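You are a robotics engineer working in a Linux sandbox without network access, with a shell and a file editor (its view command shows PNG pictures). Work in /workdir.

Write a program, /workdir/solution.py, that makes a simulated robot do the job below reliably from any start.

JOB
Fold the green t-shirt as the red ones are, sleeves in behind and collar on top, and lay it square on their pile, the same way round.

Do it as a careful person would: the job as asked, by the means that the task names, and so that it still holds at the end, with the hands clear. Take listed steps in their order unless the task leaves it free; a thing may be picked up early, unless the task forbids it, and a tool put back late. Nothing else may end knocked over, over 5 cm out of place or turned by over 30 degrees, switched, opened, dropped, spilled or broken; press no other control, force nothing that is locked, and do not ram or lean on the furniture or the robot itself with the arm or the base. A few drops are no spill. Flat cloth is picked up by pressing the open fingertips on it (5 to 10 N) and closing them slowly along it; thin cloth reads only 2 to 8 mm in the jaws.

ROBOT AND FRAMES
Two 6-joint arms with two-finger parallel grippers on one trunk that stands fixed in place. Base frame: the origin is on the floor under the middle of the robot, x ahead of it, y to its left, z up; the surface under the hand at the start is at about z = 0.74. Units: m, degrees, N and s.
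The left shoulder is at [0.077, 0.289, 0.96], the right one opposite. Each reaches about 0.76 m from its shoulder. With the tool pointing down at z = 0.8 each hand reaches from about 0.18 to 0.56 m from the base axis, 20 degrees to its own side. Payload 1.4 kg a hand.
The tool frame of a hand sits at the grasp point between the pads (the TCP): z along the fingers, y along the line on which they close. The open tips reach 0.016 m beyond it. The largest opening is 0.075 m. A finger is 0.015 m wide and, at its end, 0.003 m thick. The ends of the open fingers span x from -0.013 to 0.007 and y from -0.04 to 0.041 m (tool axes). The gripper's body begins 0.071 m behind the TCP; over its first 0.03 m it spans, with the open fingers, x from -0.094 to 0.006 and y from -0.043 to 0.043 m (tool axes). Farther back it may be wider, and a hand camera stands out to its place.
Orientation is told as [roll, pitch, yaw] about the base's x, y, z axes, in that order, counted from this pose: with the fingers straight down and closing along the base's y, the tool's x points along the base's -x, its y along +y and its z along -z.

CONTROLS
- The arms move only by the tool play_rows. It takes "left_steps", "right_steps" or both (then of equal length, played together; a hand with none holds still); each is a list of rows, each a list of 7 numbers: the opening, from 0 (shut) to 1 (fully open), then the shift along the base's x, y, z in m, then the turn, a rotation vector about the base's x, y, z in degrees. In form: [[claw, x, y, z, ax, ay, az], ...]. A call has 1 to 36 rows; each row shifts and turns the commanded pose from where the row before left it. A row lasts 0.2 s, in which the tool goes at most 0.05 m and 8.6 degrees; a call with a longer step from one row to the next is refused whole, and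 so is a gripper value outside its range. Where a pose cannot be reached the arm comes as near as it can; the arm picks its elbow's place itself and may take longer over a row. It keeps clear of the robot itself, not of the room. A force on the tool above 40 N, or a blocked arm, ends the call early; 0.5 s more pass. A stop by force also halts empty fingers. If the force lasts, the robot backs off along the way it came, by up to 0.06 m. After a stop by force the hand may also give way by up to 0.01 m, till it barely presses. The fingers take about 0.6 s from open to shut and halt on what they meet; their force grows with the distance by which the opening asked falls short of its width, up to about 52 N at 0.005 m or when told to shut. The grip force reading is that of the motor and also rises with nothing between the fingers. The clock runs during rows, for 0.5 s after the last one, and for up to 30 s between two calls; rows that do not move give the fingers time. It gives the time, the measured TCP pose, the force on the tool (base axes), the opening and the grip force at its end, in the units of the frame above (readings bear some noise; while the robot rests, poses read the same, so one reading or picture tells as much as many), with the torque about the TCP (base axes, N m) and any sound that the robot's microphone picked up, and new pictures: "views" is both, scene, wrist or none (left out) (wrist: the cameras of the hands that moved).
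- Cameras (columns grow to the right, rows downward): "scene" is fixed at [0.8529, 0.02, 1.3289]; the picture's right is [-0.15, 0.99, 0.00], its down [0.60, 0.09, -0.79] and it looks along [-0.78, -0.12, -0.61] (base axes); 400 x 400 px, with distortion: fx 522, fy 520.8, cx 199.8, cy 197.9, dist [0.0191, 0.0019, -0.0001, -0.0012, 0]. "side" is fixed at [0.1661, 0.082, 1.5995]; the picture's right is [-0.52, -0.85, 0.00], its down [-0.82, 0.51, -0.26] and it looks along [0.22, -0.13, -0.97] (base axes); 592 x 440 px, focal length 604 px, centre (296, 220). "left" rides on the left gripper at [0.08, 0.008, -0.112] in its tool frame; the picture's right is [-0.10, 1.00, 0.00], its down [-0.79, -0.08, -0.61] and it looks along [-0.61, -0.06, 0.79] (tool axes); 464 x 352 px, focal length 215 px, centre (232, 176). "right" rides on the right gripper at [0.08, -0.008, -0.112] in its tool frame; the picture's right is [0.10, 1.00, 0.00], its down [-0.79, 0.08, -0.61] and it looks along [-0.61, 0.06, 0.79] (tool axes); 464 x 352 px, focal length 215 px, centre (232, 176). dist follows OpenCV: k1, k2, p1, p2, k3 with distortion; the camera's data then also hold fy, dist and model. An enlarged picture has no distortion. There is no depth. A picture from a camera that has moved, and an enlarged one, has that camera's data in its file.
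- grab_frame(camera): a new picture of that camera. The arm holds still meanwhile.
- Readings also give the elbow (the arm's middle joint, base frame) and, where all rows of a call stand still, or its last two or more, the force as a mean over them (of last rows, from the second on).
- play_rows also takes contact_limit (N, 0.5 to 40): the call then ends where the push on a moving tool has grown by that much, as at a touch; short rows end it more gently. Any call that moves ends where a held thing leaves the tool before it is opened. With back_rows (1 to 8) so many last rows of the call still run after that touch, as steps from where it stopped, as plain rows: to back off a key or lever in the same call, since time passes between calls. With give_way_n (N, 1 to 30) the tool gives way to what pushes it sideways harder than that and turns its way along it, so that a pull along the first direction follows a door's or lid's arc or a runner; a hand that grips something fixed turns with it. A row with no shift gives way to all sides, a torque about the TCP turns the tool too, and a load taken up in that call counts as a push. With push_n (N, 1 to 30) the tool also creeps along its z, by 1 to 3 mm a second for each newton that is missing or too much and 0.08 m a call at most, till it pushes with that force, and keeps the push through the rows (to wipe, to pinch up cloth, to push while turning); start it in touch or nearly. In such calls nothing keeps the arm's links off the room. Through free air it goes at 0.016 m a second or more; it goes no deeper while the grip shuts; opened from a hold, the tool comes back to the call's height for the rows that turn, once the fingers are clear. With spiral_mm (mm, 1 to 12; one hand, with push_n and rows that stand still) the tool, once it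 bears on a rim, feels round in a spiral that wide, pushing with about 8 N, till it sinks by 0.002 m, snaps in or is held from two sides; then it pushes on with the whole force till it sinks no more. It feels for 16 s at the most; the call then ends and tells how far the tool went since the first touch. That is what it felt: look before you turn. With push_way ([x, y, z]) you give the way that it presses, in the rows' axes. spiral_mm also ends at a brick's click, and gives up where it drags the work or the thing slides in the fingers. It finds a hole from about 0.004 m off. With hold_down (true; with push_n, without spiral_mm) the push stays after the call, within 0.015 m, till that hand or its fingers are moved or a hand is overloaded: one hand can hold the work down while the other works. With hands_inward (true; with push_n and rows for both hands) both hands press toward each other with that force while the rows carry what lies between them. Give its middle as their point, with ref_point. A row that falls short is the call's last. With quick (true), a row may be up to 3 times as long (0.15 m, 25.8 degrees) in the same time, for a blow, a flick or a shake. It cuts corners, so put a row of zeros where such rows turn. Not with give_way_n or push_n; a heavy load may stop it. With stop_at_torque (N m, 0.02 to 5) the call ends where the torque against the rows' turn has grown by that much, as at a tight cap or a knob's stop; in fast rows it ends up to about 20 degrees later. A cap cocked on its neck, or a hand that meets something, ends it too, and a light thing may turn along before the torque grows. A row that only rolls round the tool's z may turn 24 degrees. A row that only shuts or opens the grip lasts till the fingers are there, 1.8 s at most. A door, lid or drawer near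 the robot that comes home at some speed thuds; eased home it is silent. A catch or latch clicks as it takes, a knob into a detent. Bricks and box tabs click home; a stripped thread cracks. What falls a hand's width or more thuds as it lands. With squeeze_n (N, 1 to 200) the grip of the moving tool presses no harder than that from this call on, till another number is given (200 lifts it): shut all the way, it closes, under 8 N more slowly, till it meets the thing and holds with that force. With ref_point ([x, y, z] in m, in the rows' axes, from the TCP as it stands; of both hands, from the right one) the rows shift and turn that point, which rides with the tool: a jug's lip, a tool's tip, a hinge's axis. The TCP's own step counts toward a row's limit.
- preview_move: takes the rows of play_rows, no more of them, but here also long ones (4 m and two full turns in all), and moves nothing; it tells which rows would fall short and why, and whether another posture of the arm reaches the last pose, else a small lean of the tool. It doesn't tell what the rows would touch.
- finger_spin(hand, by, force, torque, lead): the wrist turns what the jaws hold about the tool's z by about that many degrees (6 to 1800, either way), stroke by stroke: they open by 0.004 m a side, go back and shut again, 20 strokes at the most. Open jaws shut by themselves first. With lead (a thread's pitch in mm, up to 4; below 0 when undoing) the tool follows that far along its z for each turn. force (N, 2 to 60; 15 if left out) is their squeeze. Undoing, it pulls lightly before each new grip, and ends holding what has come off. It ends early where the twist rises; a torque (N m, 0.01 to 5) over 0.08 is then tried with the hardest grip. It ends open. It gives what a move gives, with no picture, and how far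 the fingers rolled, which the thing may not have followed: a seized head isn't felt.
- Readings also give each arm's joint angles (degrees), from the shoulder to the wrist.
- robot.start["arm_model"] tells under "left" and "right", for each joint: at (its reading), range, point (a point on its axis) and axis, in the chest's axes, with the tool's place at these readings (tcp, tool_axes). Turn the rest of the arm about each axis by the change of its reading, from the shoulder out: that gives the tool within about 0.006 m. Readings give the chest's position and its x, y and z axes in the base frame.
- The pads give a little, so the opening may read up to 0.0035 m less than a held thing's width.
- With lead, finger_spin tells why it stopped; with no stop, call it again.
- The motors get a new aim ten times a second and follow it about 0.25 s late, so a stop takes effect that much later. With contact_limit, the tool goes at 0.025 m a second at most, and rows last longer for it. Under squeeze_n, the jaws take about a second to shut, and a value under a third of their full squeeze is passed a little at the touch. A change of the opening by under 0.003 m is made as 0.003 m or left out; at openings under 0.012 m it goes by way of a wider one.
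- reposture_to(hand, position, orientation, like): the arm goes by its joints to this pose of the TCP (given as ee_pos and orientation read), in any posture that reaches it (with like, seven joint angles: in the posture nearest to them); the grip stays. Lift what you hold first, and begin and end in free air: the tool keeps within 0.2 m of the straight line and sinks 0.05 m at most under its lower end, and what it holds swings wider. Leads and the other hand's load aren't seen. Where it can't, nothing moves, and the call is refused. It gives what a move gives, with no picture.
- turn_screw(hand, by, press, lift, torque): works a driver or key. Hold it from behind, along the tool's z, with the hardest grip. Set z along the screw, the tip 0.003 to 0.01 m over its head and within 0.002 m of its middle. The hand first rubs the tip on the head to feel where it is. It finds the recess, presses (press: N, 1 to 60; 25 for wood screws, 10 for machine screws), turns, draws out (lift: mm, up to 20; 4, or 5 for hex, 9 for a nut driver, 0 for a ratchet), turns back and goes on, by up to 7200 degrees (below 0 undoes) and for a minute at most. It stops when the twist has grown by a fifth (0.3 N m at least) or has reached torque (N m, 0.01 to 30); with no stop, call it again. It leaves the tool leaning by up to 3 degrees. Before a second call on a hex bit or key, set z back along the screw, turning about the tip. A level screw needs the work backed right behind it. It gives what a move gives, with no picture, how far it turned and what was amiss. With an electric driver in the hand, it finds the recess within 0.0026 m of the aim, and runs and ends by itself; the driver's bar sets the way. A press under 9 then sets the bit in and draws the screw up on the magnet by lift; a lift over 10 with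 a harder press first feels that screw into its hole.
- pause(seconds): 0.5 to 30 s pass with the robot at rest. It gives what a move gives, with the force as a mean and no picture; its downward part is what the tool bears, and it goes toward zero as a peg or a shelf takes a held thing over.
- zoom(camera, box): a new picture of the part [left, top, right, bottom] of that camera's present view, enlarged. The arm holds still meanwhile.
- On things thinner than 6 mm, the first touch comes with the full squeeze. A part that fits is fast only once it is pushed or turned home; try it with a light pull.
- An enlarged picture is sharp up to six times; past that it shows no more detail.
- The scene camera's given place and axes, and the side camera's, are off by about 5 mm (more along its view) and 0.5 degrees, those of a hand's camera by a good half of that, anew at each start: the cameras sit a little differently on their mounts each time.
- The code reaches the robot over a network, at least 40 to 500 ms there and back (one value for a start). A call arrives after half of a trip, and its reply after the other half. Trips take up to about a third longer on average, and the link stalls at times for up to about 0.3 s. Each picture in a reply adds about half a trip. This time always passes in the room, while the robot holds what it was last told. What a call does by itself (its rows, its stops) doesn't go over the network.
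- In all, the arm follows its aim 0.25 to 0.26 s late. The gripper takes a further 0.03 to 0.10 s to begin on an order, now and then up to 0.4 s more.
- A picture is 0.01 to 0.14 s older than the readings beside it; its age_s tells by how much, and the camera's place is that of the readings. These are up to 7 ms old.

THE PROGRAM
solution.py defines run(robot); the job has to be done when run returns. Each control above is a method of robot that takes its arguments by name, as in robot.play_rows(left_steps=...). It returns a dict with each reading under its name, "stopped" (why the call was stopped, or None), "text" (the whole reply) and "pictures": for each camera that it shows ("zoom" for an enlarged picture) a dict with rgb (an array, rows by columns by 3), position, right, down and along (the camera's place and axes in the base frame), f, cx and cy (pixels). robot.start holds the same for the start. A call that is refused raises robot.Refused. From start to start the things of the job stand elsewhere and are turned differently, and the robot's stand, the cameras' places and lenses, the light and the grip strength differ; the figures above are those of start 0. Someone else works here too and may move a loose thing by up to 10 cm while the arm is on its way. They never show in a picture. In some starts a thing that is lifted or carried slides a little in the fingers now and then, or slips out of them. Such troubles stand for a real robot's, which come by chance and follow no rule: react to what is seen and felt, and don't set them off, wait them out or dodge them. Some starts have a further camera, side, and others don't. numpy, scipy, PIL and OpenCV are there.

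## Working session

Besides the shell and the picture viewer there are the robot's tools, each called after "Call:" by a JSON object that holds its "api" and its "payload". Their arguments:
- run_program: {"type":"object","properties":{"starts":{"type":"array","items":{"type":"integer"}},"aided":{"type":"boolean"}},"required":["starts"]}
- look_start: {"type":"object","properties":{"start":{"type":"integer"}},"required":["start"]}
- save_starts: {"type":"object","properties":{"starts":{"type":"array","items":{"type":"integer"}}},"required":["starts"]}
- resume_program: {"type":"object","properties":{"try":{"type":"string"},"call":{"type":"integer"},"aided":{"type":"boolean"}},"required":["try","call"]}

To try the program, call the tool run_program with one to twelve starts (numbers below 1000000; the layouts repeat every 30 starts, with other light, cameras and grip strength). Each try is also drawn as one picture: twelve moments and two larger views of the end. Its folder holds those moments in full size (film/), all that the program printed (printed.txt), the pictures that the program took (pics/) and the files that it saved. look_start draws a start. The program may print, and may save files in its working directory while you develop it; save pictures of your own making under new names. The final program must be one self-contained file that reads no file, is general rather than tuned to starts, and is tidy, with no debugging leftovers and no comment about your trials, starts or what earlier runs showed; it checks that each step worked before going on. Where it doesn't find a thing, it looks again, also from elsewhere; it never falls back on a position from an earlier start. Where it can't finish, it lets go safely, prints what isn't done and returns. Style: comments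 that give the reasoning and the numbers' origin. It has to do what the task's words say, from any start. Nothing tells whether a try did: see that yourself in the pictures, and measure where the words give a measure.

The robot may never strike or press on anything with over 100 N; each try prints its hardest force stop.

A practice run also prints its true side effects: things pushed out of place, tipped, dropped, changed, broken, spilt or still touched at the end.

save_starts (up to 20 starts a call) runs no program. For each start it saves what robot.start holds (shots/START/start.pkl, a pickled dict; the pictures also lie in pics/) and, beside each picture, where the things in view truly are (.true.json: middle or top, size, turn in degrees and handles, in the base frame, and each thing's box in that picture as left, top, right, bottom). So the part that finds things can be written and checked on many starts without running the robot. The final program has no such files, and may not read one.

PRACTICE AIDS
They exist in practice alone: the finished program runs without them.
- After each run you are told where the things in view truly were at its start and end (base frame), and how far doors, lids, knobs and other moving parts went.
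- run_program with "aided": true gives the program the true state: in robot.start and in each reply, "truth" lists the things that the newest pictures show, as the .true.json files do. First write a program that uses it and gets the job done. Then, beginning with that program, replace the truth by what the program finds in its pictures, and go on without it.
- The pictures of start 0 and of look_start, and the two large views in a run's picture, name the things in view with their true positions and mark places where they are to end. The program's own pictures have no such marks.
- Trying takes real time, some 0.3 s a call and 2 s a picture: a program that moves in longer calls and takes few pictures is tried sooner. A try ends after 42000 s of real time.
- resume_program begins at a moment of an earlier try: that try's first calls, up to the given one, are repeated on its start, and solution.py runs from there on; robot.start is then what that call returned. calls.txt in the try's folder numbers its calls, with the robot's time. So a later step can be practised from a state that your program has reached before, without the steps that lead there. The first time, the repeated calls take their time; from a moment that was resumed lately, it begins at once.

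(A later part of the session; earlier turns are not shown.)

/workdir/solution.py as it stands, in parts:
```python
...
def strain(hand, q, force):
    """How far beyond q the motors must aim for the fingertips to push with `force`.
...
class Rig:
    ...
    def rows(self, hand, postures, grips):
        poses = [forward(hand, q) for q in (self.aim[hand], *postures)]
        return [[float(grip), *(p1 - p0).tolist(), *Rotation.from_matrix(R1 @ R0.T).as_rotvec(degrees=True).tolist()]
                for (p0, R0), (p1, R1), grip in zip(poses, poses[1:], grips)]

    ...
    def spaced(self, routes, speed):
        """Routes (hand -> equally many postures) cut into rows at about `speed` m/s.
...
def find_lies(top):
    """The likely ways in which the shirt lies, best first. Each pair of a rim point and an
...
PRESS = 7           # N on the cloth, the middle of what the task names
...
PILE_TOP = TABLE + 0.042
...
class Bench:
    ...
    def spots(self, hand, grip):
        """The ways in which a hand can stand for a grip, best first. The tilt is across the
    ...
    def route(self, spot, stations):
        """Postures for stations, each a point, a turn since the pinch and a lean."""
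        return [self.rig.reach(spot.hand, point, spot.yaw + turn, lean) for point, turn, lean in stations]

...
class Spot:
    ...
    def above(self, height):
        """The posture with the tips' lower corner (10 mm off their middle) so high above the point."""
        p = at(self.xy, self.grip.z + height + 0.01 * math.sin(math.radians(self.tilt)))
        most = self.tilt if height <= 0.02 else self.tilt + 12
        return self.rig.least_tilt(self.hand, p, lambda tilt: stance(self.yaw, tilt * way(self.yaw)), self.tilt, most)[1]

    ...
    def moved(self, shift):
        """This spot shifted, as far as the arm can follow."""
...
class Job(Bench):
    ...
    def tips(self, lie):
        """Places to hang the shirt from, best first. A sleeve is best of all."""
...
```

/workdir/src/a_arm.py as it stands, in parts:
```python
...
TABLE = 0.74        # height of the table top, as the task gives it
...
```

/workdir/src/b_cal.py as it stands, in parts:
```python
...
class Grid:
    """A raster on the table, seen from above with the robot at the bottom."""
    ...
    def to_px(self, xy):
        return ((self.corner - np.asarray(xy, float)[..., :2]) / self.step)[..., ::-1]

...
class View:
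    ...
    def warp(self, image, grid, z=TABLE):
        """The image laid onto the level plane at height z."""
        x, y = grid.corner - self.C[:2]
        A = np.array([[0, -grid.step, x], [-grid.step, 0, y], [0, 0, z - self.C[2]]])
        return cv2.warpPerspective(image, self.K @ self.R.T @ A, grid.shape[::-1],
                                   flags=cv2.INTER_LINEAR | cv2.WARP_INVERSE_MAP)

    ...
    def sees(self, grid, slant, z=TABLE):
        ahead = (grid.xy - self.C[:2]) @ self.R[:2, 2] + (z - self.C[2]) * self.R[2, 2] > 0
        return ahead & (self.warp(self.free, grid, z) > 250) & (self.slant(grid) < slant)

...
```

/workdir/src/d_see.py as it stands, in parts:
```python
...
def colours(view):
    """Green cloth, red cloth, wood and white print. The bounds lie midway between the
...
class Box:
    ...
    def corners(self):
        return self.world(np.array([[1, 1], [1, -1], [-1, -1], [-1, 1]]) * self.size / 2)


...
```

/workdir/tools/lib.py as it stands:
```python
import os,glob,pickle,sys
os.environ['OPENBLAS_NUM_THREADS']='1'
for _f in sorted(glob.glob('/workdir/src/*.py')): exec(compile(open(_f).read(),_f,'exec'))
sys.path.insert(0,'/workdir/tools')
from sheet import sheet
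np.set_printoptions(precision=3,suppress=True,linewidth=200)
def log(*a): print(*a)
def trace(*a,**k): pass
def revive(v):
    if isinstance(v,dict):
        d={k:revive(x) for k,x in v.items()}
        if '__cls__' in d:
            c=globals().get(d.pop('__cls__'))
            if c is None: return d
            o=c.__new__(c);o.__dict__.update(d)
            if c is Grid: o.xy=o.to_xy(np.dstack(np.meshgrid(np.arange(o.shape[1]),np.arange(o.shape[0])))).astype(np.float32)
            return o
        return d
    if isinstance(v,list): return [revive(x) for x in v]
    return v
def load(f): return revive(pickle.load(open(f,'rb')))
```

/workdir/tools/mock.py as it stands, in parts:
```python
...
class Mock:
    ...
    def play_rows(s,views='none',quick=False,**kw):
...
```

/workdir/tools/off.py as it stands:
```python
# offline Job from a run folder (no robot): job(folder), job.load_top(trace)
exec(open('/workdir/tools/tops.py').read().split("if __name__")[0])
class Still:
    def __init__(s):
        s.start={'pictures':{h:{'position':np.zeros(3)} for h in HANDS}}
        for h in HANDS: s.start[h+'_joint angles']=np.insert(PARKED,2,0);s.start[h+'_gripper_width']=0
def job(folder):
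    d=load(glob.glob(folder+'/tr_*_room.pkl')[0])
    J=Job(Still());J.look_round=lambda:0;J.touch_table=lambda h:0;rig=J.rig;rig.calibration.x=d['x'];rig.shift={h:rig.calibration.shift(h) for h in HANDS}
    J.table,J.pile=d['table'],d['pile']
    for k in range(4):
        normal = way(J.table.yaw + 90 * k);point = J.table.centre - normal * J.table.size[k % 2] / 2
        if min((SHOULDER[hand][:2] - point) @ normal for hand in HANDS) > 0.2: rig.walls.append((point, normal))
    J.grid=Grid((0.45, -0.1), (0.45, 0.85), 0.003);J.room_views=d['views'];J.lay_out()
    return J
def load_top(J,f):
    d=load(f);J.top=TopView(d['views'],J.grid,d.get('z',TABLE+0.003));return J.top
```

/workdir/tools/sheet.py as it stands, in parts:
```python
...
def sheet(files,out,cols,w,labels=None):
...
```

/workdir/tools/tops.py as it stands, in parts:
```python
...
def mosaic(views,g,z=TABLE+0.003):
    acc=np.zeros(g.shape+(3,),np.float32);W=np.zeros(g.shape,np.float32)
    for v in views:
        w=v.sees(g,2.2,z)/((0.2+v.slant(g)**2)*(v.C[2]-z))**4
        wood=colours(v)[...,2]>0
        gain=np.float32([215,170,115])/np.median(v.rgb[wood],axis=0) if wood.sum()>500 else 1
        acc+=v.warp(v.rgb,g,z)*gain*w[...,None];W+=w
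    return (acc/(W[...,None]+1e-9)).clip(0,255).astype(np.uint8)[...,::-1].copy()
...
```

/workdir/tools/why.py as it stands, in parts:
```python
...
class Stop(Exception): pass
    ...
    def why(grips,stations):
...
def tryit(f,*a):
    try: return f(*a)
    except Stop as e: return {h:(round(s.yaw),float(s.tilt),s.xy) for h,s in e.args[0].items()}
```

View /workdir/v/a.png

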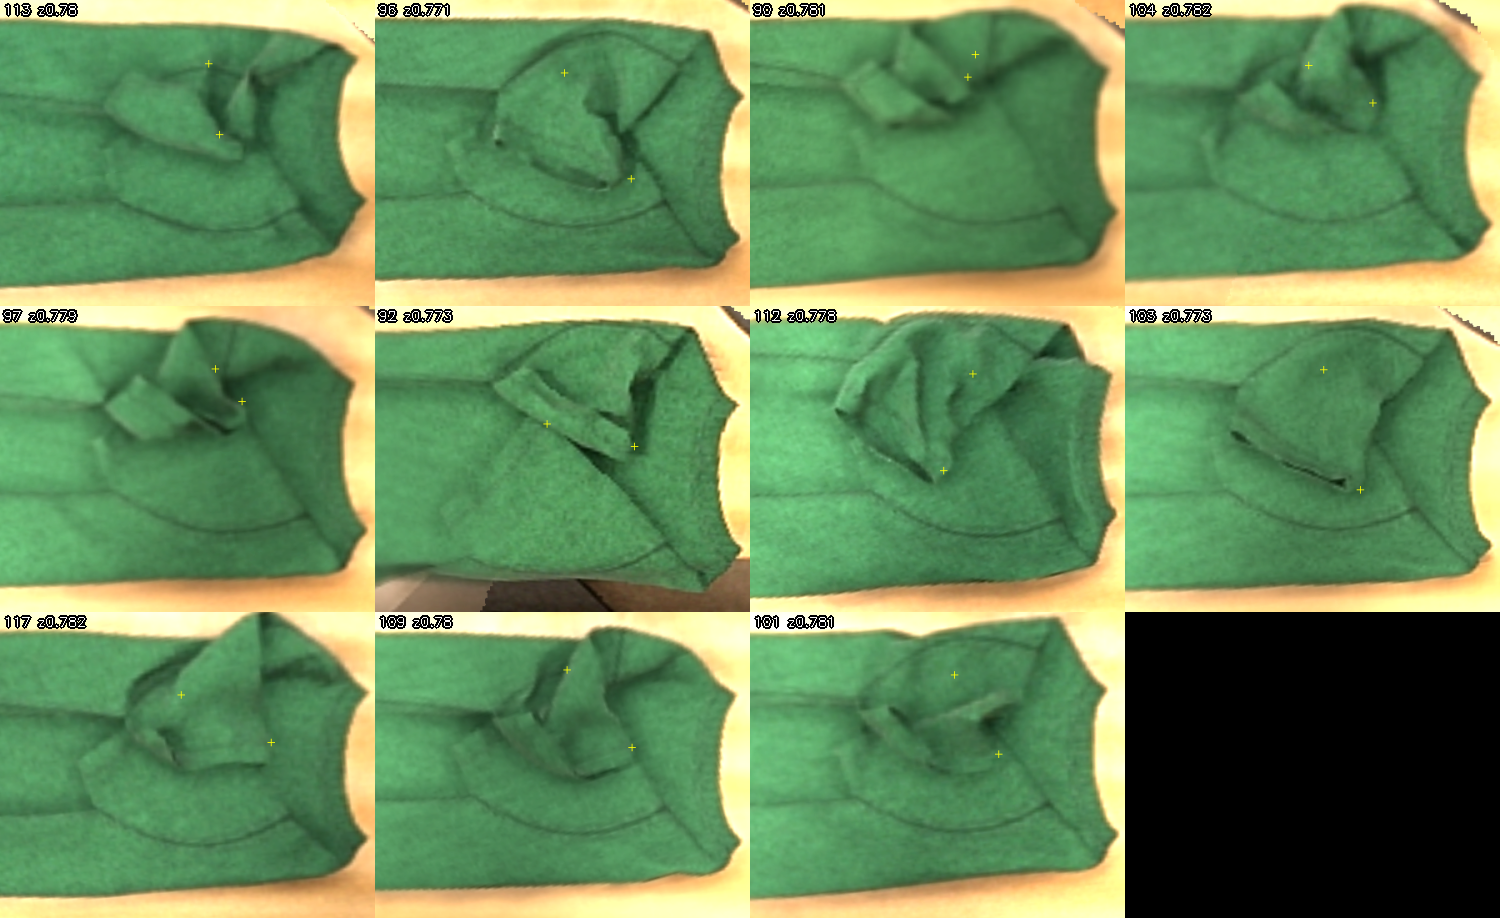

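```bash
cd /workdir; cat > /tmp/t61.py <<'E'
exec(open('/workdir/tools/why.py').read())
import json
f='/workdir/runs/024_start112'
J=job(f);load_top(J,f+'/tr_088_after_start.pkl');J.history=['start'];J.misses=0;J.rig.block=J.pile,PILE_TOP
rig=J.rig;out={}
def pinch(spots):
    for h,s in spots.items():
        spots[h]=s=s.moved(np.array([-0.002,0.004]));q=s.above(-0.002);rig.aim[h]=q+1.1*strain(h,q,[0,0,-PRESS])
J.pinch=pinch
def carry(spots,st,speed):
    for v in (0.35,0.2):
        out[v]=rig.rows('right',rig.spaced({'right':J.route(spots['right'],st['right'])},v)['right'],[0]*99)
    raise Stop({})
J.carry=carry
tryit(J.spread,J.tips(find_lies(J.top)[0]))
json.dump(out,open('/tmp/rows112.json','w'));print({k:len(v) for k,v in out.items()})
E
python3 /tmp/t61.py; cat > /tmp/mkres.py <<'E'
import json,sys
R=json.load(open('/tmp/rows112.json'))[sys.argv[1]];grip=float(sys.argv[2])
open('/workdir/solution.py','w').write(f'''
R={[[grip]+r[1:] for r in R]}
def run(robot):
    if {grip}: robot.play_rows(right_steps=[[{grip},0,0,0,0,0,0]])
    r=robot.play_rows(right_steps=R,quick=True)
    print(r['stopped'],r['right_ee_pos'],r['right_joint angles'],r['right_ft_force'],r['right_gripper_width'])
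''')
E
python3 /tmp/mkres.py 0.35 0
```

```text
{0.35: 10, 0.2: 17}
```

Call:
{"api": "resume_program", "payload": {"try": "024_start112", "call": 92}}

```text
start 112: the program ran to its end; ended at 78 s after 1 calls; force stops 0; side effects: party tee is still touched; picture: runs/025_start112/film.png
truly, at the start (base frame, m): green t-shirt middle [0.368, -0.036, 0.767], its own corners (two of the hem, then the upper outer ends) [[0.398, 0.045, 0.742], [0.38, 0.007, 0.742], [0.391, -0.104, 0.741], [0.351, 0.042, 0.751]], the middle of its top edge [0.405, 0.05, 0.743], 24% lying open; folded red t-shirt middle [0.36, -0.481, 0.771], turned -89.0 degrees; folded red t-shirt middle [0.37, -0.477, 0.75], turned -91.0 degrees
truly, at the end (base frame, m): green t-shirt middle [0.509, 0.133, 1.059], its own corners (two of the hem, then the upper outer ends) [[0.481, 0.09, 0.846], [0.57, 0.15, 1.008], [0.543, 0.118, 1.205], [0.46, 0.132, 0.861]], the middle of its top edge [0.539, 0.165, 1.052], 10% lying open
None [0.5227, 0.1003, 1.2475] [43.2, 29.5, 0.0, 47.4, 17.4, 91.1, -30.1] [8.6, 7.5, 7.3] 0.003
```

```bash
cd /workdir; sed -n '/^205 /,/^262 /p' runs/024_start92/log.txt | grep -v 'grab_frame' | cut -c1-250 | awk '!/^   T/ || !seen[substr($0,1,60)]++' | head -75; python3 tools/tops.py v/a.png 3 500 'runs/024_start92/tr_205_after_half.pkl' 'runs/024_start92/tr_223_after_pile.pkl' 'runs/024_start92/tr_230_after_pile.pkl' 'runs/024_start92/tr_2[345]*_trail.pkl' 'runs/024_start92/tr_188_after_strip.pkl'; ls runs/024_start92 | grep -E "tr_2[0-6]|s_2"
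```

```text
   # after_half 2 0.042
   # box [0.356 0.03 ] 85.9 [0.219 0.193] out 0.006 in 0.022 creases 1.5
206 [222.8|2036] play_rows r9:[ 0.496 -0.534  1.212] F[-6.3, -0.6, -4.7] w0.0302
209 [224.8|2040] play_rows r3:[ 0.444 -0.662  1.114] F[9.6, -4.9, 5.7] w0.0302
   # pile {'centre': array([ 0.508, -0.728]), 'yaw': 2.2905828952789307, 'size': array([0.209, 0.183])}
   # tow [16, 12, 9, 9, 11, 14] 9 0.68
212 [228.2|2048] play_rows l9:[0.245 0.452 1.039] F[1.6, 0.5, 1.1] w0.0301 r9:[ 0.423 -0.076  0.85 ] F[-0.2, -0.2, 0.4] w0.0453
   # hover {'right': (array([ 0.002, -0.   ]), np.float64(0.05074196448856816))} {'right': array([-0.001, -0.005, -0.009])}
215 [232.5|2129] play_rows r15:[ 0.423 -0.075  0.762] F[-2.0, -1.0, 9.8] w0.0075
   T {'own_corners': [[0.289, 0.136, 0.63], [0.423, 0.129, 0.758], [0.361, -0.018, 0.745], [0.368, -0.043, 0.754]], 'neck': [0.336, 0.087, 0.746], 'top_z': 0.776}
   # pinched {'right': (array([ 0.427, -0.068,  0.746]), array([ 0.425, -0.073]), -4, 0.0, 0.0075)}
216 [240.6|2342] play_rows r36:[ 0.507 -0.717  0.848] F[-10.2, 11.6, -1.2] w0.007
   T {'own_corners': [[0.705, -0.494, 0.753], [0.7, -0.735, 0.756], [0.56, -0.666, 0.795], [0.532, -0.675, 0.809]], 'neck': [0.656, -0.655, 0.761], 'top_z': 0.861}
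217 [242.4|2403] play_rows r6:[ 0.405 -0.794  0.809] F[-7.2, 15.0, 0.5] w0.007
   T {'own_corners': [[0.635, -0.592, 0.751], [0.619, -0.82, 0.792], [0.465, -0.742, 0.787], [0.434, -0.751, 0.791]], 'neck': [0.568, -0.729, 0.787], 'top_z': 0.82}
220 [245.2|2469] play_rows r7:[ 0.39  -0.804  0.909] F[-7.7, 12.7, -3.2] w0.0451
   T {'own_corners': [[0.635, -0.592, 0.751], [0.619, -0.821, 0.792], [0.466, -0.741, 0.787], [0.434, -0.75, 0.793]], 'neck': [0.568, -0.729, 0.787], 'top_z': 0.811}
221 [246.9|2471] play_rows r5:[ 0.469 -0.623  1.19 ] F[3.9, -6.6, 5.6] w0.0301
   # pile {'centre': array([ 0.508, -0.728]), 'yaw': 2.2905828952789307, 'size': array([0.209, 0.183])}
   # after_pile
   # box [ 0.507 -0.71 ] 1.6 [0.223 0.259] out 0.006 in 0.026 creases 3.2
   # lie 0.41 -178 0.057
   # no plan {'left': array([ 0.599, -0.597]), 'right': array([ 0.598, -0.806])}
224 [250.2|2479] play_rows r8:[ 0.591 -0.594  0.838] F[5.8, -4.1, 0.4] w0.0301
   # moving right 2.8767493
   # hover {'right': (array([-0.036, -0.018]), np.float64(0.05125583491231589))} {'right': array([-0.005,  0.001, -0.004])}
   # MISS the cloth isn't where it was seen
228 [253.4|2486] play_rows r8:[ 0.473 -0.622  1.181] F[-1.1, 0.9, -2.0] w0.0301
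   # pile {'centre': array([ 0.508, -0.728]), 'yaw': 2.2905828952789307, 'size': array([0.209, 0.183])}
   # after_pile
   # box [ 0.507 -0.711] 1.4 [0.223 0.261] out 0.006 in 0.026 creases 3.1
   # lie 0.4 -179 0.057
   # no plan {'left': array([ 0.597, -0.6  ]), 'right': array([ 0.595, -0.802])}
231 [256.6|2493] play_rows r6:[ 0.592 -0.585  0.841] F[-10.1, 4.7, 0.3] w0.0371
   # hover {'right': (array([-0.014,  0.032]), np.float64(0.04012938031079205))} {'right': array([-0.003, -0.002, -0.007])}
234 [260.9|2550] play_rows r15:[ 0.585 -0.587  0.752] F[1.6, -0.6, 7.9] w0.0026
   T {'own_corners': [[0.605, -0.598, 0.762], [0.619, -0.819, 0.792], [0.47, -0.736, 0.787], [0.438, -0.744, 0.793]], 'neck': [0.57, -0.725, 0.787], 'top_z': 0.813}
   # pinched {'right': (array([ 0.59 , -0.598,  0.743]), array([ 0.596, -0.599]), -61, 37.0, 0.0026)}
235 [264.4|2609] play_rows r14:[0.513 0.037 1.247] F[3.4, 1.3, -1.1] w0.0026
   T {'own_corners': [[0.54, 0.045, 1.26], [0.443, -0.005, 1.007], [0.512, 0.065, 0.768], [0.49, 0.1, 0.944]], 'neck': [0.459, 0.161, 0.868], 'top_z': 1.26}
236 [267.3|2648] play_rows r11:[ 0.296 -0.332  0.851] F[7.3, -1.1, -0.5] w0.0024
   T {'own_corners': [[0.32, -0.342, 0.837], [0.428, -0.224, 0.742], [0.579, -0.08, 0.741], [0.414, -0.099, 0.741]], 'neck': [0.44, -0.006, 0.742], 'top_z': 0.848}
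237 [269.4|2679] play_rows l7:[0.436 0.086 1.211] F[6.1, 0.4, 4.5] w0.0301
   T {'own_corners': [[0.319, -0.342, 0.837], [0.428, -0.224, 0.742], [0.579, -0.08, 0.741], [0.414, -0.099, 0.741]], 'neck': [0.44, -0.006, 0.742], 'top_z': 0.847}
240 [271.5|2709] play_rows l3:[ 0.442 -0.052  1.175] F[7.9, -2.8, 6.2] w0.0301
   # trail 2 0.0529
243 [274.1|2745] play_rows l6:[ 0.55  -0.019  0.826] F[0.8, -0.6, 0.1] w0.0301
   # hover {'left': (array([0.012, 0.004]), np.float64(0.03922362222344655))} {'left': array([ 0.002, -0.004,  0.006])}
246 [278.4|2798] play_rows l15:[ 0.562 -0.024  0.751] F[-5.6, 3.8, 8.3] w0.0034
   # pinched {'left': (array([ 0.57 , -0.03 ,  0.746]), array([ 0.572, -0.025]), 6, 37.0, 0.0034)}
247 [281.2|2834] play_rows l10:[0.645 0.152 1.091] F[2.9, -1.6, 0.6] w0.0034 r10:[ 0.644 -0.283  1.099] F[9.7, 0.1, 4.9] w0.0024
   T {'own_corners': [[0.661, -0.271, 1.122], [0.712, -0.099, 0.889], [0.684, 0.122, 1.08], [0.695, -0.135, 0.838]], 'neck': [0.653, 0.085, 0.947], 'top_z': 1.122}
   # stretch 0.437 0.433 [0.0034, 0.0024]
248 [282.1|2847] play_rows l1:[0.644 0.162 1.095] F[11.4, -4.2, 5.2] w0.0034 r1:[ 0.644 -0.29   1.098] F[-2.9, 1.5, -1.6] w0.0024
   T {'own_corners': [[0.659, -0.277, 1.123], [0.676, -0.099, 0.89], [0.682, 0.131, 1.084], [0.673, -0.134, 0.839]], 'neck': [0.642, 0.085, 0.95], 'top_z': 1.123}
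   # stretch 0.467 0.45 [0.0034, 0.0024]
249 [283.0|2857] play_rows l1:[0.643 0.17  1.094] F[14.3, -4.7, 5.5] w0.0034 r1:[ 0.644 -0.298  1.098] F[3.0, 2.0, 2.0] w0.0024
   T {'own_corners': [[0.656, -0.284, 1.122], [0.672, -0.098, 0.898], [0.682, 0.138, 1.081], [0.646, -0.139, 0.843]], 'neck': [0.634, 0.083, 0.952], 'top_z': 1.122}
   # stretch 0.497 0.466 [0.0034, 0.0024]
250 [286.1|2894] play_rows l12:[0.272 0.163 0.761] F[2.1, -1.1, 1.1] w0.0034 r12:[ 0.263 -0.293  0.763] F[3.9, 1.8, -2.5] w0.0022
   T {'own_corners': [[0.282, -0.281, 0.754], [0.446, -0.098, 0.755], [0.31, 0.147, 0.75], [0.472, -0.151, 0.746]], 'neck': [0.371, 0.081, 0.742], 'top_z': 0.774}
251 [288.2|2917] play_rows l7:[0.253 0.169 0.87 ] F[0.3, 1.4, -4.4] w0.0302 r7:[ 0.253 -0.297  0.874] F[-0.6, -1.1, -3.3] w0.0373
   T {'own_corners': [[0.418, -0.236, 0.002], [0.264, -0.051, 0.008], [0.236, 0.121, 0.001], [0.395, -0.077, 0.045]], 'neck': [0.372, 0.129, 0.022], 'top_z': 0.051}
252 [290.4|2923] play_rows l6:[0.329 0.152 1.222] F[-1.7, -1.1, -3.7] w0.0302 r6:[ 0.422 -0.212  1.222] F[5.1, -2.0, 5.9] w0.0302
257 [293.6|2929] play_rows l6:[0.17  0.045 1.137] F[2.5, -2.4, 4.2] w0.0302 r6:[ 0.319 -0.277  1.158] F[1.4, -0.1, 1.2] w0.0302
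   # after_spread 4 0.0025
   # lie 0.1 -84 0.002
262 [298.3|2936] play_rows l13:[0.243 0.455 1.042] F[-0.5, -0.6, 1.2] w0.0302 r13:[0.278 0.104 0.836] F[0.6, 1.2, -0.3] w0.0302
s_217_tow_side.jpg
s_218_tow_right.jpg
tr_205_after_half.pkl
tr_211_pile.pkl
tr_214_hover.pkl
tr_223_after_pile.pkl
tr_223_pile.pkl
tr_227_hover.pkl
tr_230_after_pile.pkl
tr_230_pile.pkl
tr_233_hover.pkl
tr_242_trail.pkl
tr_245_hover.pkl
tr_261_after_spread.pkl
tr_264_hover.pkl
tr_269_after_spread.pkl
```

View /workdir/v/a.png

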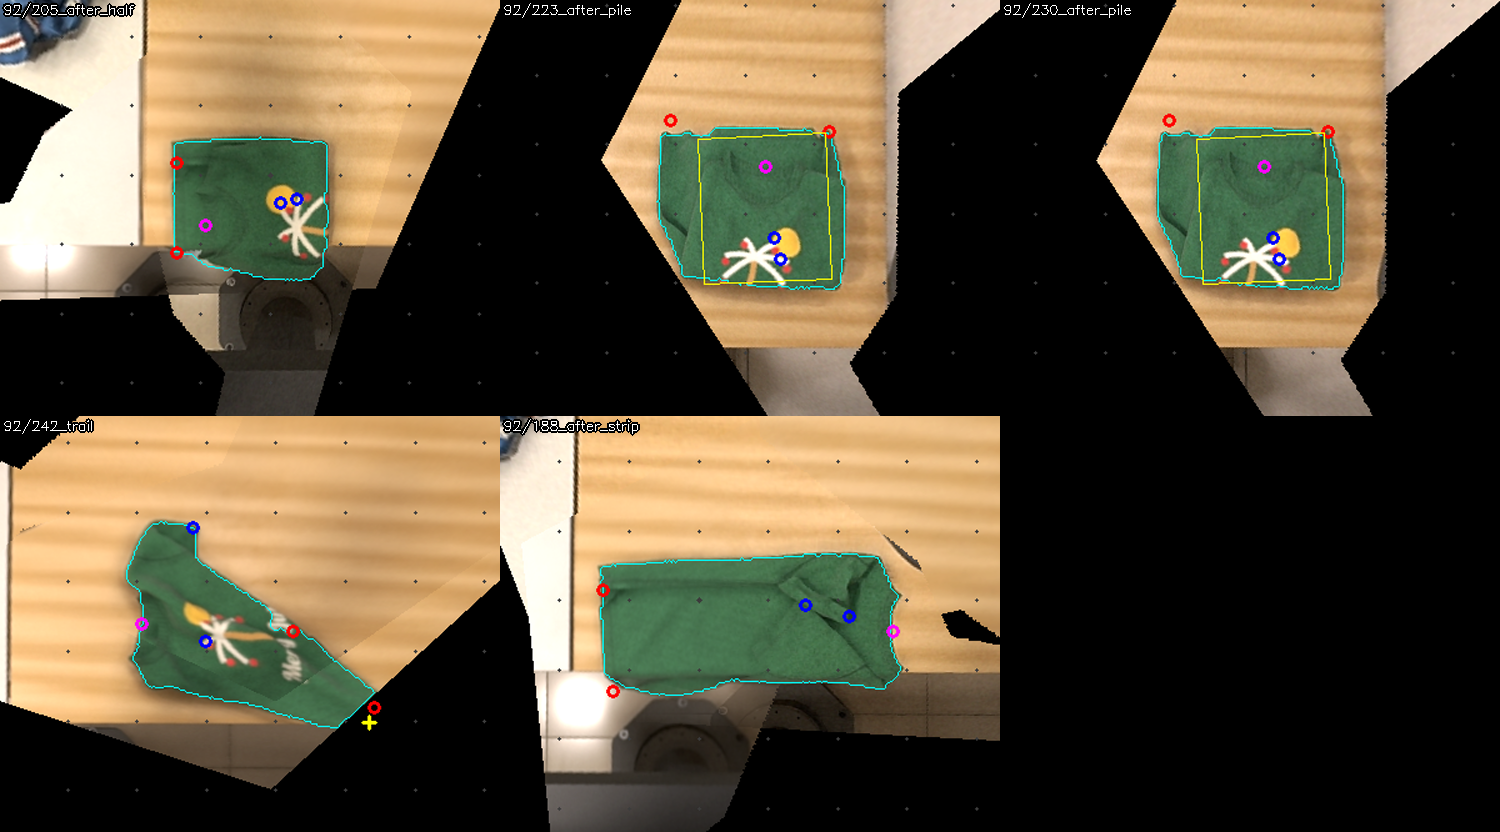

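```bash
cd /workdir; cat > /tmp/t62.py <<'E'
exec(open('/workdir/tools/tops.py').read().split("if __name__")[0])
for f in sorted(glob.glob('/workdir/runs/02[134]_start*/tr_*_room.pkl')):
    d=load(f);t,p=d['table'],d['pile'];c=t.corners()
    s=int(re.search(r'start(\d+)',f)[1])
    print(f.split('/')[3],s%30,'pile',p.centre.round(3),'yaw',round(t.yaw),'front',np.sort(c[:,0])[:2].round(3),'rel',round(np.sort(c[:,0])[:2].mean()-p.centre[0],3),'end',np.sort(c[:,1])[2:].round(3),'rel',round(np.sort(c[:,1])[2:].mean()-p.centre[1],3),'wall rel',round(np.sort(c[:,1])[:2].mean()-p.centre[1],3))
d=load(glob.glob('/workdir/runs/024_start92/tr_*_room.pkl')[0])
g=Grid((0.5,-0.3),(0.5,0.75),0.002);im=mosaic(d['views'],g,TABLE)
cv2.polylines(im,[np.round(g.to_px(d['table'].corners())).astype(np.int32)],True,(0,255,255),1)
sheet([im],'/workdir/v/a.png',1,1000,['92'])
E
python3 /tmp/t62.py; sed -n 1,246p src/b_cal.py | sed -n 1,110p
```

```text
021_start1 1 pile [ 0.354 -0.48 ] yaw 0 front [0.14 0.14] rel -0.214 end [0.432 0.432] rel 0.912 wall rel -0.216
021_start27 27 pile [ 0.448 -0.716] yaw 0 front [0.236 0.236] rel -0.212 end [0.184 0.184] rel 0.9 wall rel -0.212
021_start32 2 pile [ 0.506 -0.724] yaw 0 front [0.292 0.292] rel -0.214 end [0.184 0.184] rel 0.908 wall rel -0.204
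021_start33 3 pile [ 0.408 -0.426] yaw 0 front [0.196 0.196] rel -0.212 end [0.48 0.48] rel 0.906 wall rel -0.214
021_start34 4 pile [ 0.354 -0.676] yaw 0 front [0.14 0.14] rel -0.214 end [0.232 0.232] rel 0.908 wall rel -0.212
021_start38 8 pile [ 0.398 -0.678] yaw 0 front [0.188 0.188] rel -0.21 end [0.224 0.224] rel 0.902 wall rel -0.218
021_start39 9 pile [ 0.358 -0.474] yaw 1 front [0.125 0.144] rel -0.224 end [0.417 0.432] rel 0.898 wall rel -0.213
021_start47 17 pile [ 0.452 -0.572] yaw 0 front [0.236 0.236] rel -0.216 end [0.328 0.328] rel 0.9 wall rel -0.212
021_start48 18 pile [ 0.356 -0.582] yaw 0 front [0.14 0.14] rel -0.216 end [0.328 0.328] rel 0.91 wall rel -0.21
021_start49 19 pile [ 0.352 -0.629] yaw 0 front [0.14 0.14] rel -0.212 end [0.28 0.28] rel 0.909 wall rel -0.211
021_start5 5 pile [ 0.358 -0.58 ] yaw 1 front [0.134 0.154] rel -0.214 end [0.322 0.336] rel 0.909 wall rel -0.211
021_start56 26 pile [ 0.358 -0.528] yaw 0 front [0.14 0.14] rel -0.218 end [0.376 0.376] rel 0.904 wall rel -0.216
023_start62 2 pile [ 0.503 -0.726] yaw 0 front [0.292 0.292] rel -0.211 end [0.176 0.176] rel 0.902 wall rel -0.21
023_start66 6 pile [ 0.358 -0.68 ] yaw 2 front [0.109 0.148] rel -0.23 end [0.21  0.239] rel 0.905 wall rel -0.214
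023_start67 7 pile [ 0.404 -0.524] yaw 0 front [0.196 0.196] rel -0.208 end [0.384 0.384] rel 0.908 wall rel -0.204
023_start68 8 pile [ 0.397 -0.676] yaw 0 front [0.188 0.188] rel -0.209 end [0.224 0.224] rel 0.9 wall rel -0.22
023_start74 14 pile [ 0.454 -0.676] yaw 0 front [0.244 0.244] rel -0.21 end [0.232 0.232] rel 0.908 wall rel -0.212
023_start75 15 pile [ 0.404 -0.426] yaw 0 front [0.188 0.188] rel -0.216 end [0.48 0.48] rel 0.906 wall rel -0.214
023_start77 17 pile [ 0.452 -0.578] yaw 0 front [0.244 0.244] rel -0.208 end [0.328 0.328] rel 0.906 wall rel -0.214
023_start79 19 pile [ 0.35  -0.628] yaw 3 front [0.095 0.153] rel -0.226 end [0.243 0.288] rel 0.893 wall rel -0.209
023_start82 22 pile [ 0.358 -0.482] yaw 0 front [0.14 0.14] rel -0.218 end [0.424 0.424] rel 0.906 wall rel -0.214
023_start83 23 pile [ 0.406 -0.724] yaw 0 front [0.196 0.196] rel -0.21 end [0.176 0.176] rel 0.9 wall rel -0.212
023_start86 26 pile [ 0.352 -0.53 ] yaw 0 front [0.14 0.14] rel -0.212 end [0.376 0.376] rel 0.906 wall rel -0.214
023_start87 27 pile [ 0.448 -0.72 ] yaw 0 front [0.236 0.236] rel -0.212 end [0.184 0.184] rel 0.904 wall rel -0.208
024_start100 10 pile [ 0.122 -0.584] yaw 43 front [0.062 0.608] rel 0.213 end [-0.326  0.203] rel 0.523 wall rel -0.062
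024_start100 10 pile [ 0.12  -0.586] yaw 44 front [0.068 0.624] rel 0.226 end [-0.334  0.206] rel 0.522 wall rel -0.053
024_start100 10 pile [ 0.12  -0.582] yaw 44 front [0.074 0.626] rel 0.23 end [-0.328  0.206] rel 0.521 wall rel -0.054
024_start100 10 pile [ 0.122 -0.584] yaw -13 front [0.09  0.342] rel 0.094 end [0.014 0.136] rel 0.659 wall rel -0.433
024_start101 11 pile [ 0.354 -0.574] yaw 0 front [0.14 0.14] rel -0.214 end [0.328 0.328] rel 0.902 wall rel -0.218
024_start103 13 pile [ 0.41  -0.578] yaw 0 front [0.196 0.196] rel -0.214 end [0.336 0.336] rel 0.914 wall rel -0.206
024_start104 14 pile [ 0.453 -0.68 ] yaw 0 front [0.244 0.244] rel -0.209 end [0.224 0.224] rel 0.904 wall rel -0.208
024_start109 19 pile [ 0.356 -0.624] yaw 0 front [0.14 0.14] rel -0.216 end [0.28 0.28] rel 0.904 wall rel -0.216
024_start112 22 pile [ 0.354 -0.482] yaw 0 front [0.14 0.14] rel -0.214 end [0.424 0.424] rel 0.906 wall rel -0.214
024_start113 23 pile [ 0.399 -0.728] yaw 0 front [0.188 0.188] rel -0.211 end [0.176 0.176] rel 0.904 wall rel -0.216
024_start117 27 pile [ 0.447 -0.719] yaw 0 front [0.236 0.236] rel -0.211 end [0.184 0.184] rel 0.903 wall rel -0.209
024_start90 0 pile [ 0.405 -0.43 ] yaw 7 front [0.074 0.203] rel -0.266 end [0.39  0.496] rel 0.873 wall rel -0.183
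024_start92 2 pile [ 0.506 -0.725] yaw 4 front [0.242 0.32 ] rel -0.225 end [0.134 0.194] rel 0.89 wall rel -0.228
024_start96 6 pile [ 0.36  -0.668] yaw 0 front [0.148 0.148] rel -0.212 end [0.24 0.24] rel 0.908 wall rel -0.212
024_start97 7 pile [ 0.398 -0.53 ] yaw 0 front [0.188 0.188] rel -0.21 end [0.376 0.376] rel 0.906 wall rel -0.214


# ---------------------------------------------------------------- pictures

class Grid:
    """A raster on the table, seen from above with the robot at the bottom."""

    def __init__(self, centre, half, step):
        self.corner, self.step = np.asarray(centre, float)[:2] + half, step
        rows, cols = np.round(2 * np.broadcast_to(half, 2) / step).astype(int)
        self.shape = (rows, cols)
        self.xy = self.to_xy(np.dstack(np.meshgrid(np.arange(cols), np.arange(rows)))).astype(np.float32)

    def to_xy(self, px):
        return self.corner - np.asarray(px, float)[..., ::-1] * self.step

    def to_px(self, xy):
        return ((self.corner - np.asarray(xy, float)[..., :2]) / self.step)[..., ::-1]

    def look_up(self, image, xy):
        px = np.round(self.to_px(xy)).astype(int)
        return image[px[..., 1].clip(0, self.shape[0] - 1), px[..., 0].clip(0, self.shape[1] - 1)]

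    def fill(self, polygon):
        mask = np.zeros(self.shape, np.uint8)
        return cv2.fillPoly(mask, [np.round(self.to_px(polygon) * 8).astype(np.int32)], 1, shift=3)


class View:
    """One picture with its camera. R and C (axes and place) are set by Calibration.place."""

    # Outline of the half open gripper in its own camera's picture, with some 8 px to spare.
    GRIPPER = np.array([[196, 140], [268, 140], [325, 225], [372, 255], [385, 352], [80, 352], [92, 255], [140, 225]])

    def __init__(self, camera, picture, q=None):
        self.camera, self.q, self.rgb = camera, q, picture["rgb"]
        self.K = np.array([[picture["f"], 0, picture["cx"] - 0.5],
                           [0, picture.get("fy", picture["f"]), picture["cy"] - 0.5], [0, 0, 1]])
        if "dist" in picture:
            self.rgb = cv2.undistort(self.rgb, self.K, np.array(picture["dist"], float))
        self.R = self.read_R = np.array([picture["right"], picture["down"], picture["along"]]).T
        self.C = self.read_C = np.array(picture["position"])
        self.free = np.full(self.rgb.shape[:2], 255, np.uint8)
        if q is not None:
            cv2.fillPoly(self.free, [self.GRIPPER], 0)

    def hide(self, centres, radii):
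        """Leaves out the parts of the picture that balls cover."""
        u, v = np.meshgrid(*(np.arange(2, side, 4) for side in self.free.shape[::-1]))
        rays = unit(np.dstack([u, v, np.ones_like(u)]) @ np.linalg.inv(self.K).T @ self.R.T)
        along = (rays @ (centres - self.C).T).clip(0)
        covered = (norm(centres - self.C)**2 - along**2 < (radii + 0.015)**2).any(2)
        self.free[cv2.resize(covered.astype(np.uint8), self.free.shape[::-1]) > 0] = 0

    def warp(self, image, grid, z=TABLE):
        """The image laid onto the level plane at height z."""
        x, y = grid.corner - self.C[:2]
        A = np.array([[0, -grid.step, x], [-grid.step, 0, y], [0, 0, z - self.C[2]]])
        return cv2.warpPerspective(image, self.K @ self.R.T @ A, grid.shape[::-1],
                                   flags=cv2.INTER_LINEAR | cv2.WARP_INVERSE_MAP)

    def slant(self, grid):
        """Tangent of the angle between each cell's line of sight and the vertical."""
        return np.hypot(grid.xy[..., 0] - self.C[0], grid.xy[..., 1] - self.C[1]) / (self.C[2] - TABLE)

    def sees(self, grid, slant, z=TABLE):
        ahead = (grid.xy - self.C[:2]) @ self.R[:2, 2] + (z - self.C[2]) * self.R[2, 2] > 0
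        return ahead & (self.warp(self.free, grid, z) > 250) & (self.slant(grid) < slant)

    def rays(self, xy):
        """Directions to points on the table, in the camera's axes."""
        return unit((np.c_[xy, np.full(len(xy), TABLE)] - self.C) @ self.R)

    def project(self, points):
        h = (np.asarray(points) - self.C) @ self.R @ self.K.T
        return h[..., :2] / h[..., 2:]


def chroma(rgb):
    """Log green/red and green/blue, which shade leaves alone, and log brightness."""
    r, g, b = np.moveaxis(np.log(cv2.GaussianBlur(rgb, (0, 0), 0.7).astype(np.float32) + 3), -1, 0)
    return g - r, g - b, g


def stir(before, after):
    """By about how many pixels the edges above the gripper have moved between two of a hand's pictures."""
    a, b = (cv2.GaussianBlur(np.log(rgb[:140, :, 0] + np.float32(20)), (0, 0), 2) for rgb in (before, after))
    slope = np.hypot(*np.gradient(a))
    edges = slope >= np.percentile(slope, 97)
    return np.abs(b - a - np.median(b - a))[edges].mean() / (slope[edges].mean() + 0.002)


# ---------------------------------------------------------------- calibration

class Calibration:
    """Where the hands and cameras truly are, from how the pictures fit together.

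    The joints read some degrees off, which is a few centimetres at the table.
    The unknowns x are found by Gauss-Newton steps so that lines of sight to
    the same feature meet and the wood's grain lies on the table's plane.
    """

    # Expected spread of the unknowns (degrees, m), after the task's figures.
    # Each arm: six joint offsets, its camera's turn and shift, its own shift.
    ARM = [0.8, 1, 1, 2.5, 1.5, 3] + [0.35] * 3 + [0.002] * 3 + [0.006] * 3
    FIXED = [0.5] * 3 + [0.005] * 3
    SPREAD = np.array(ARM * 2 + FIXED * 2 + [0.4] * 4)
    FIRST = {"left": 0, "right": 15, "scene": 30, "side": 36}
    SAG = 0.5                                   # degrees a joint gives at full stretch, to begin with
    HOME = np.array([30, 35, 85, 60, 90, 30])   # a posture in the middle of the work
```

View /workdir/v/a.png

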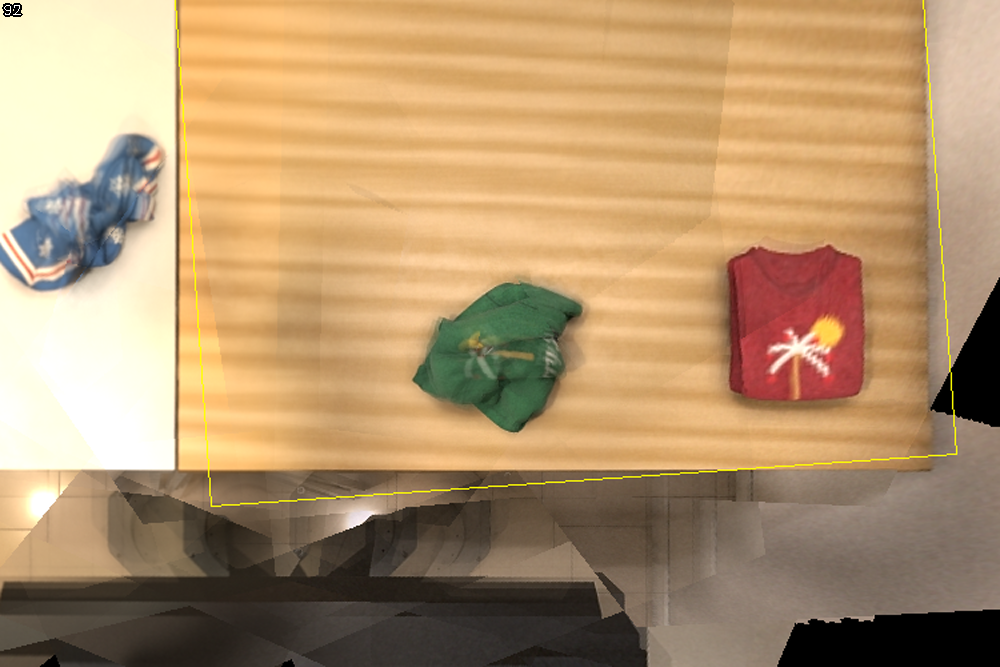

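```bash
cd /workdir; cat > /tmp/t63.py <<'E'
exec(open('/workdir/tools/tops.py').read().split("if __name__")[0])
import pickle
out={};ims=[];names=[]
for f in sorted(glob.glob('/workdir/runs/02[0134]_start*/tr_*_room.pkl')):
    d=load(f);n=f.split('/')[3]+'_'+f.split('/')[4][3:6]
    grid = Grid((0.5, 0), 1.1, 0.008)
    res=[]
    for views in (d['views'],):
        votes, total = np.zeros(grid.shape, np.float32), np.zeros(grid.shape, np.float32)
        for view in views:
            seen = view.sees(grid, 3)
            votes += view.warp(colours(view)[..., :3].sum(2), grid) * seen
            total += seen
    out[n]=(votes,total,d['table'].corners(),d['pile'].centre)
pickle.dump(out,open('/tmp/tables.pkl','wb'))
for n in out:
    if any(k in n for k in ('start90','start92','start79','start66','start100','start96')) and len(ims)<8 and not(n.startswith('024_start100') and any('start100' in m for m in names)):
        v,t,c,_=out[n];im=np.dstack([v/(t+.01)*255,v/(t+.01)*255,np.clip(t*25,0,255)]).astype(np.uint8)
        im=cv2.resize(im,None,fx=2,fy=2,interpolation=0);cv2.polylines(im,[np.round(grid.to_px(c)*2).astype(np.int32)],True,(255,0,0),1)
        ims.append(im[40:460]);names.append(n)
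sheet(ims,'/workdir/v/a.png',3,550,names)
E
time python3 /tmp/t63.py
```

```text
real	0m20.792s
user	0m19.916s
sys	0m1.165s
```

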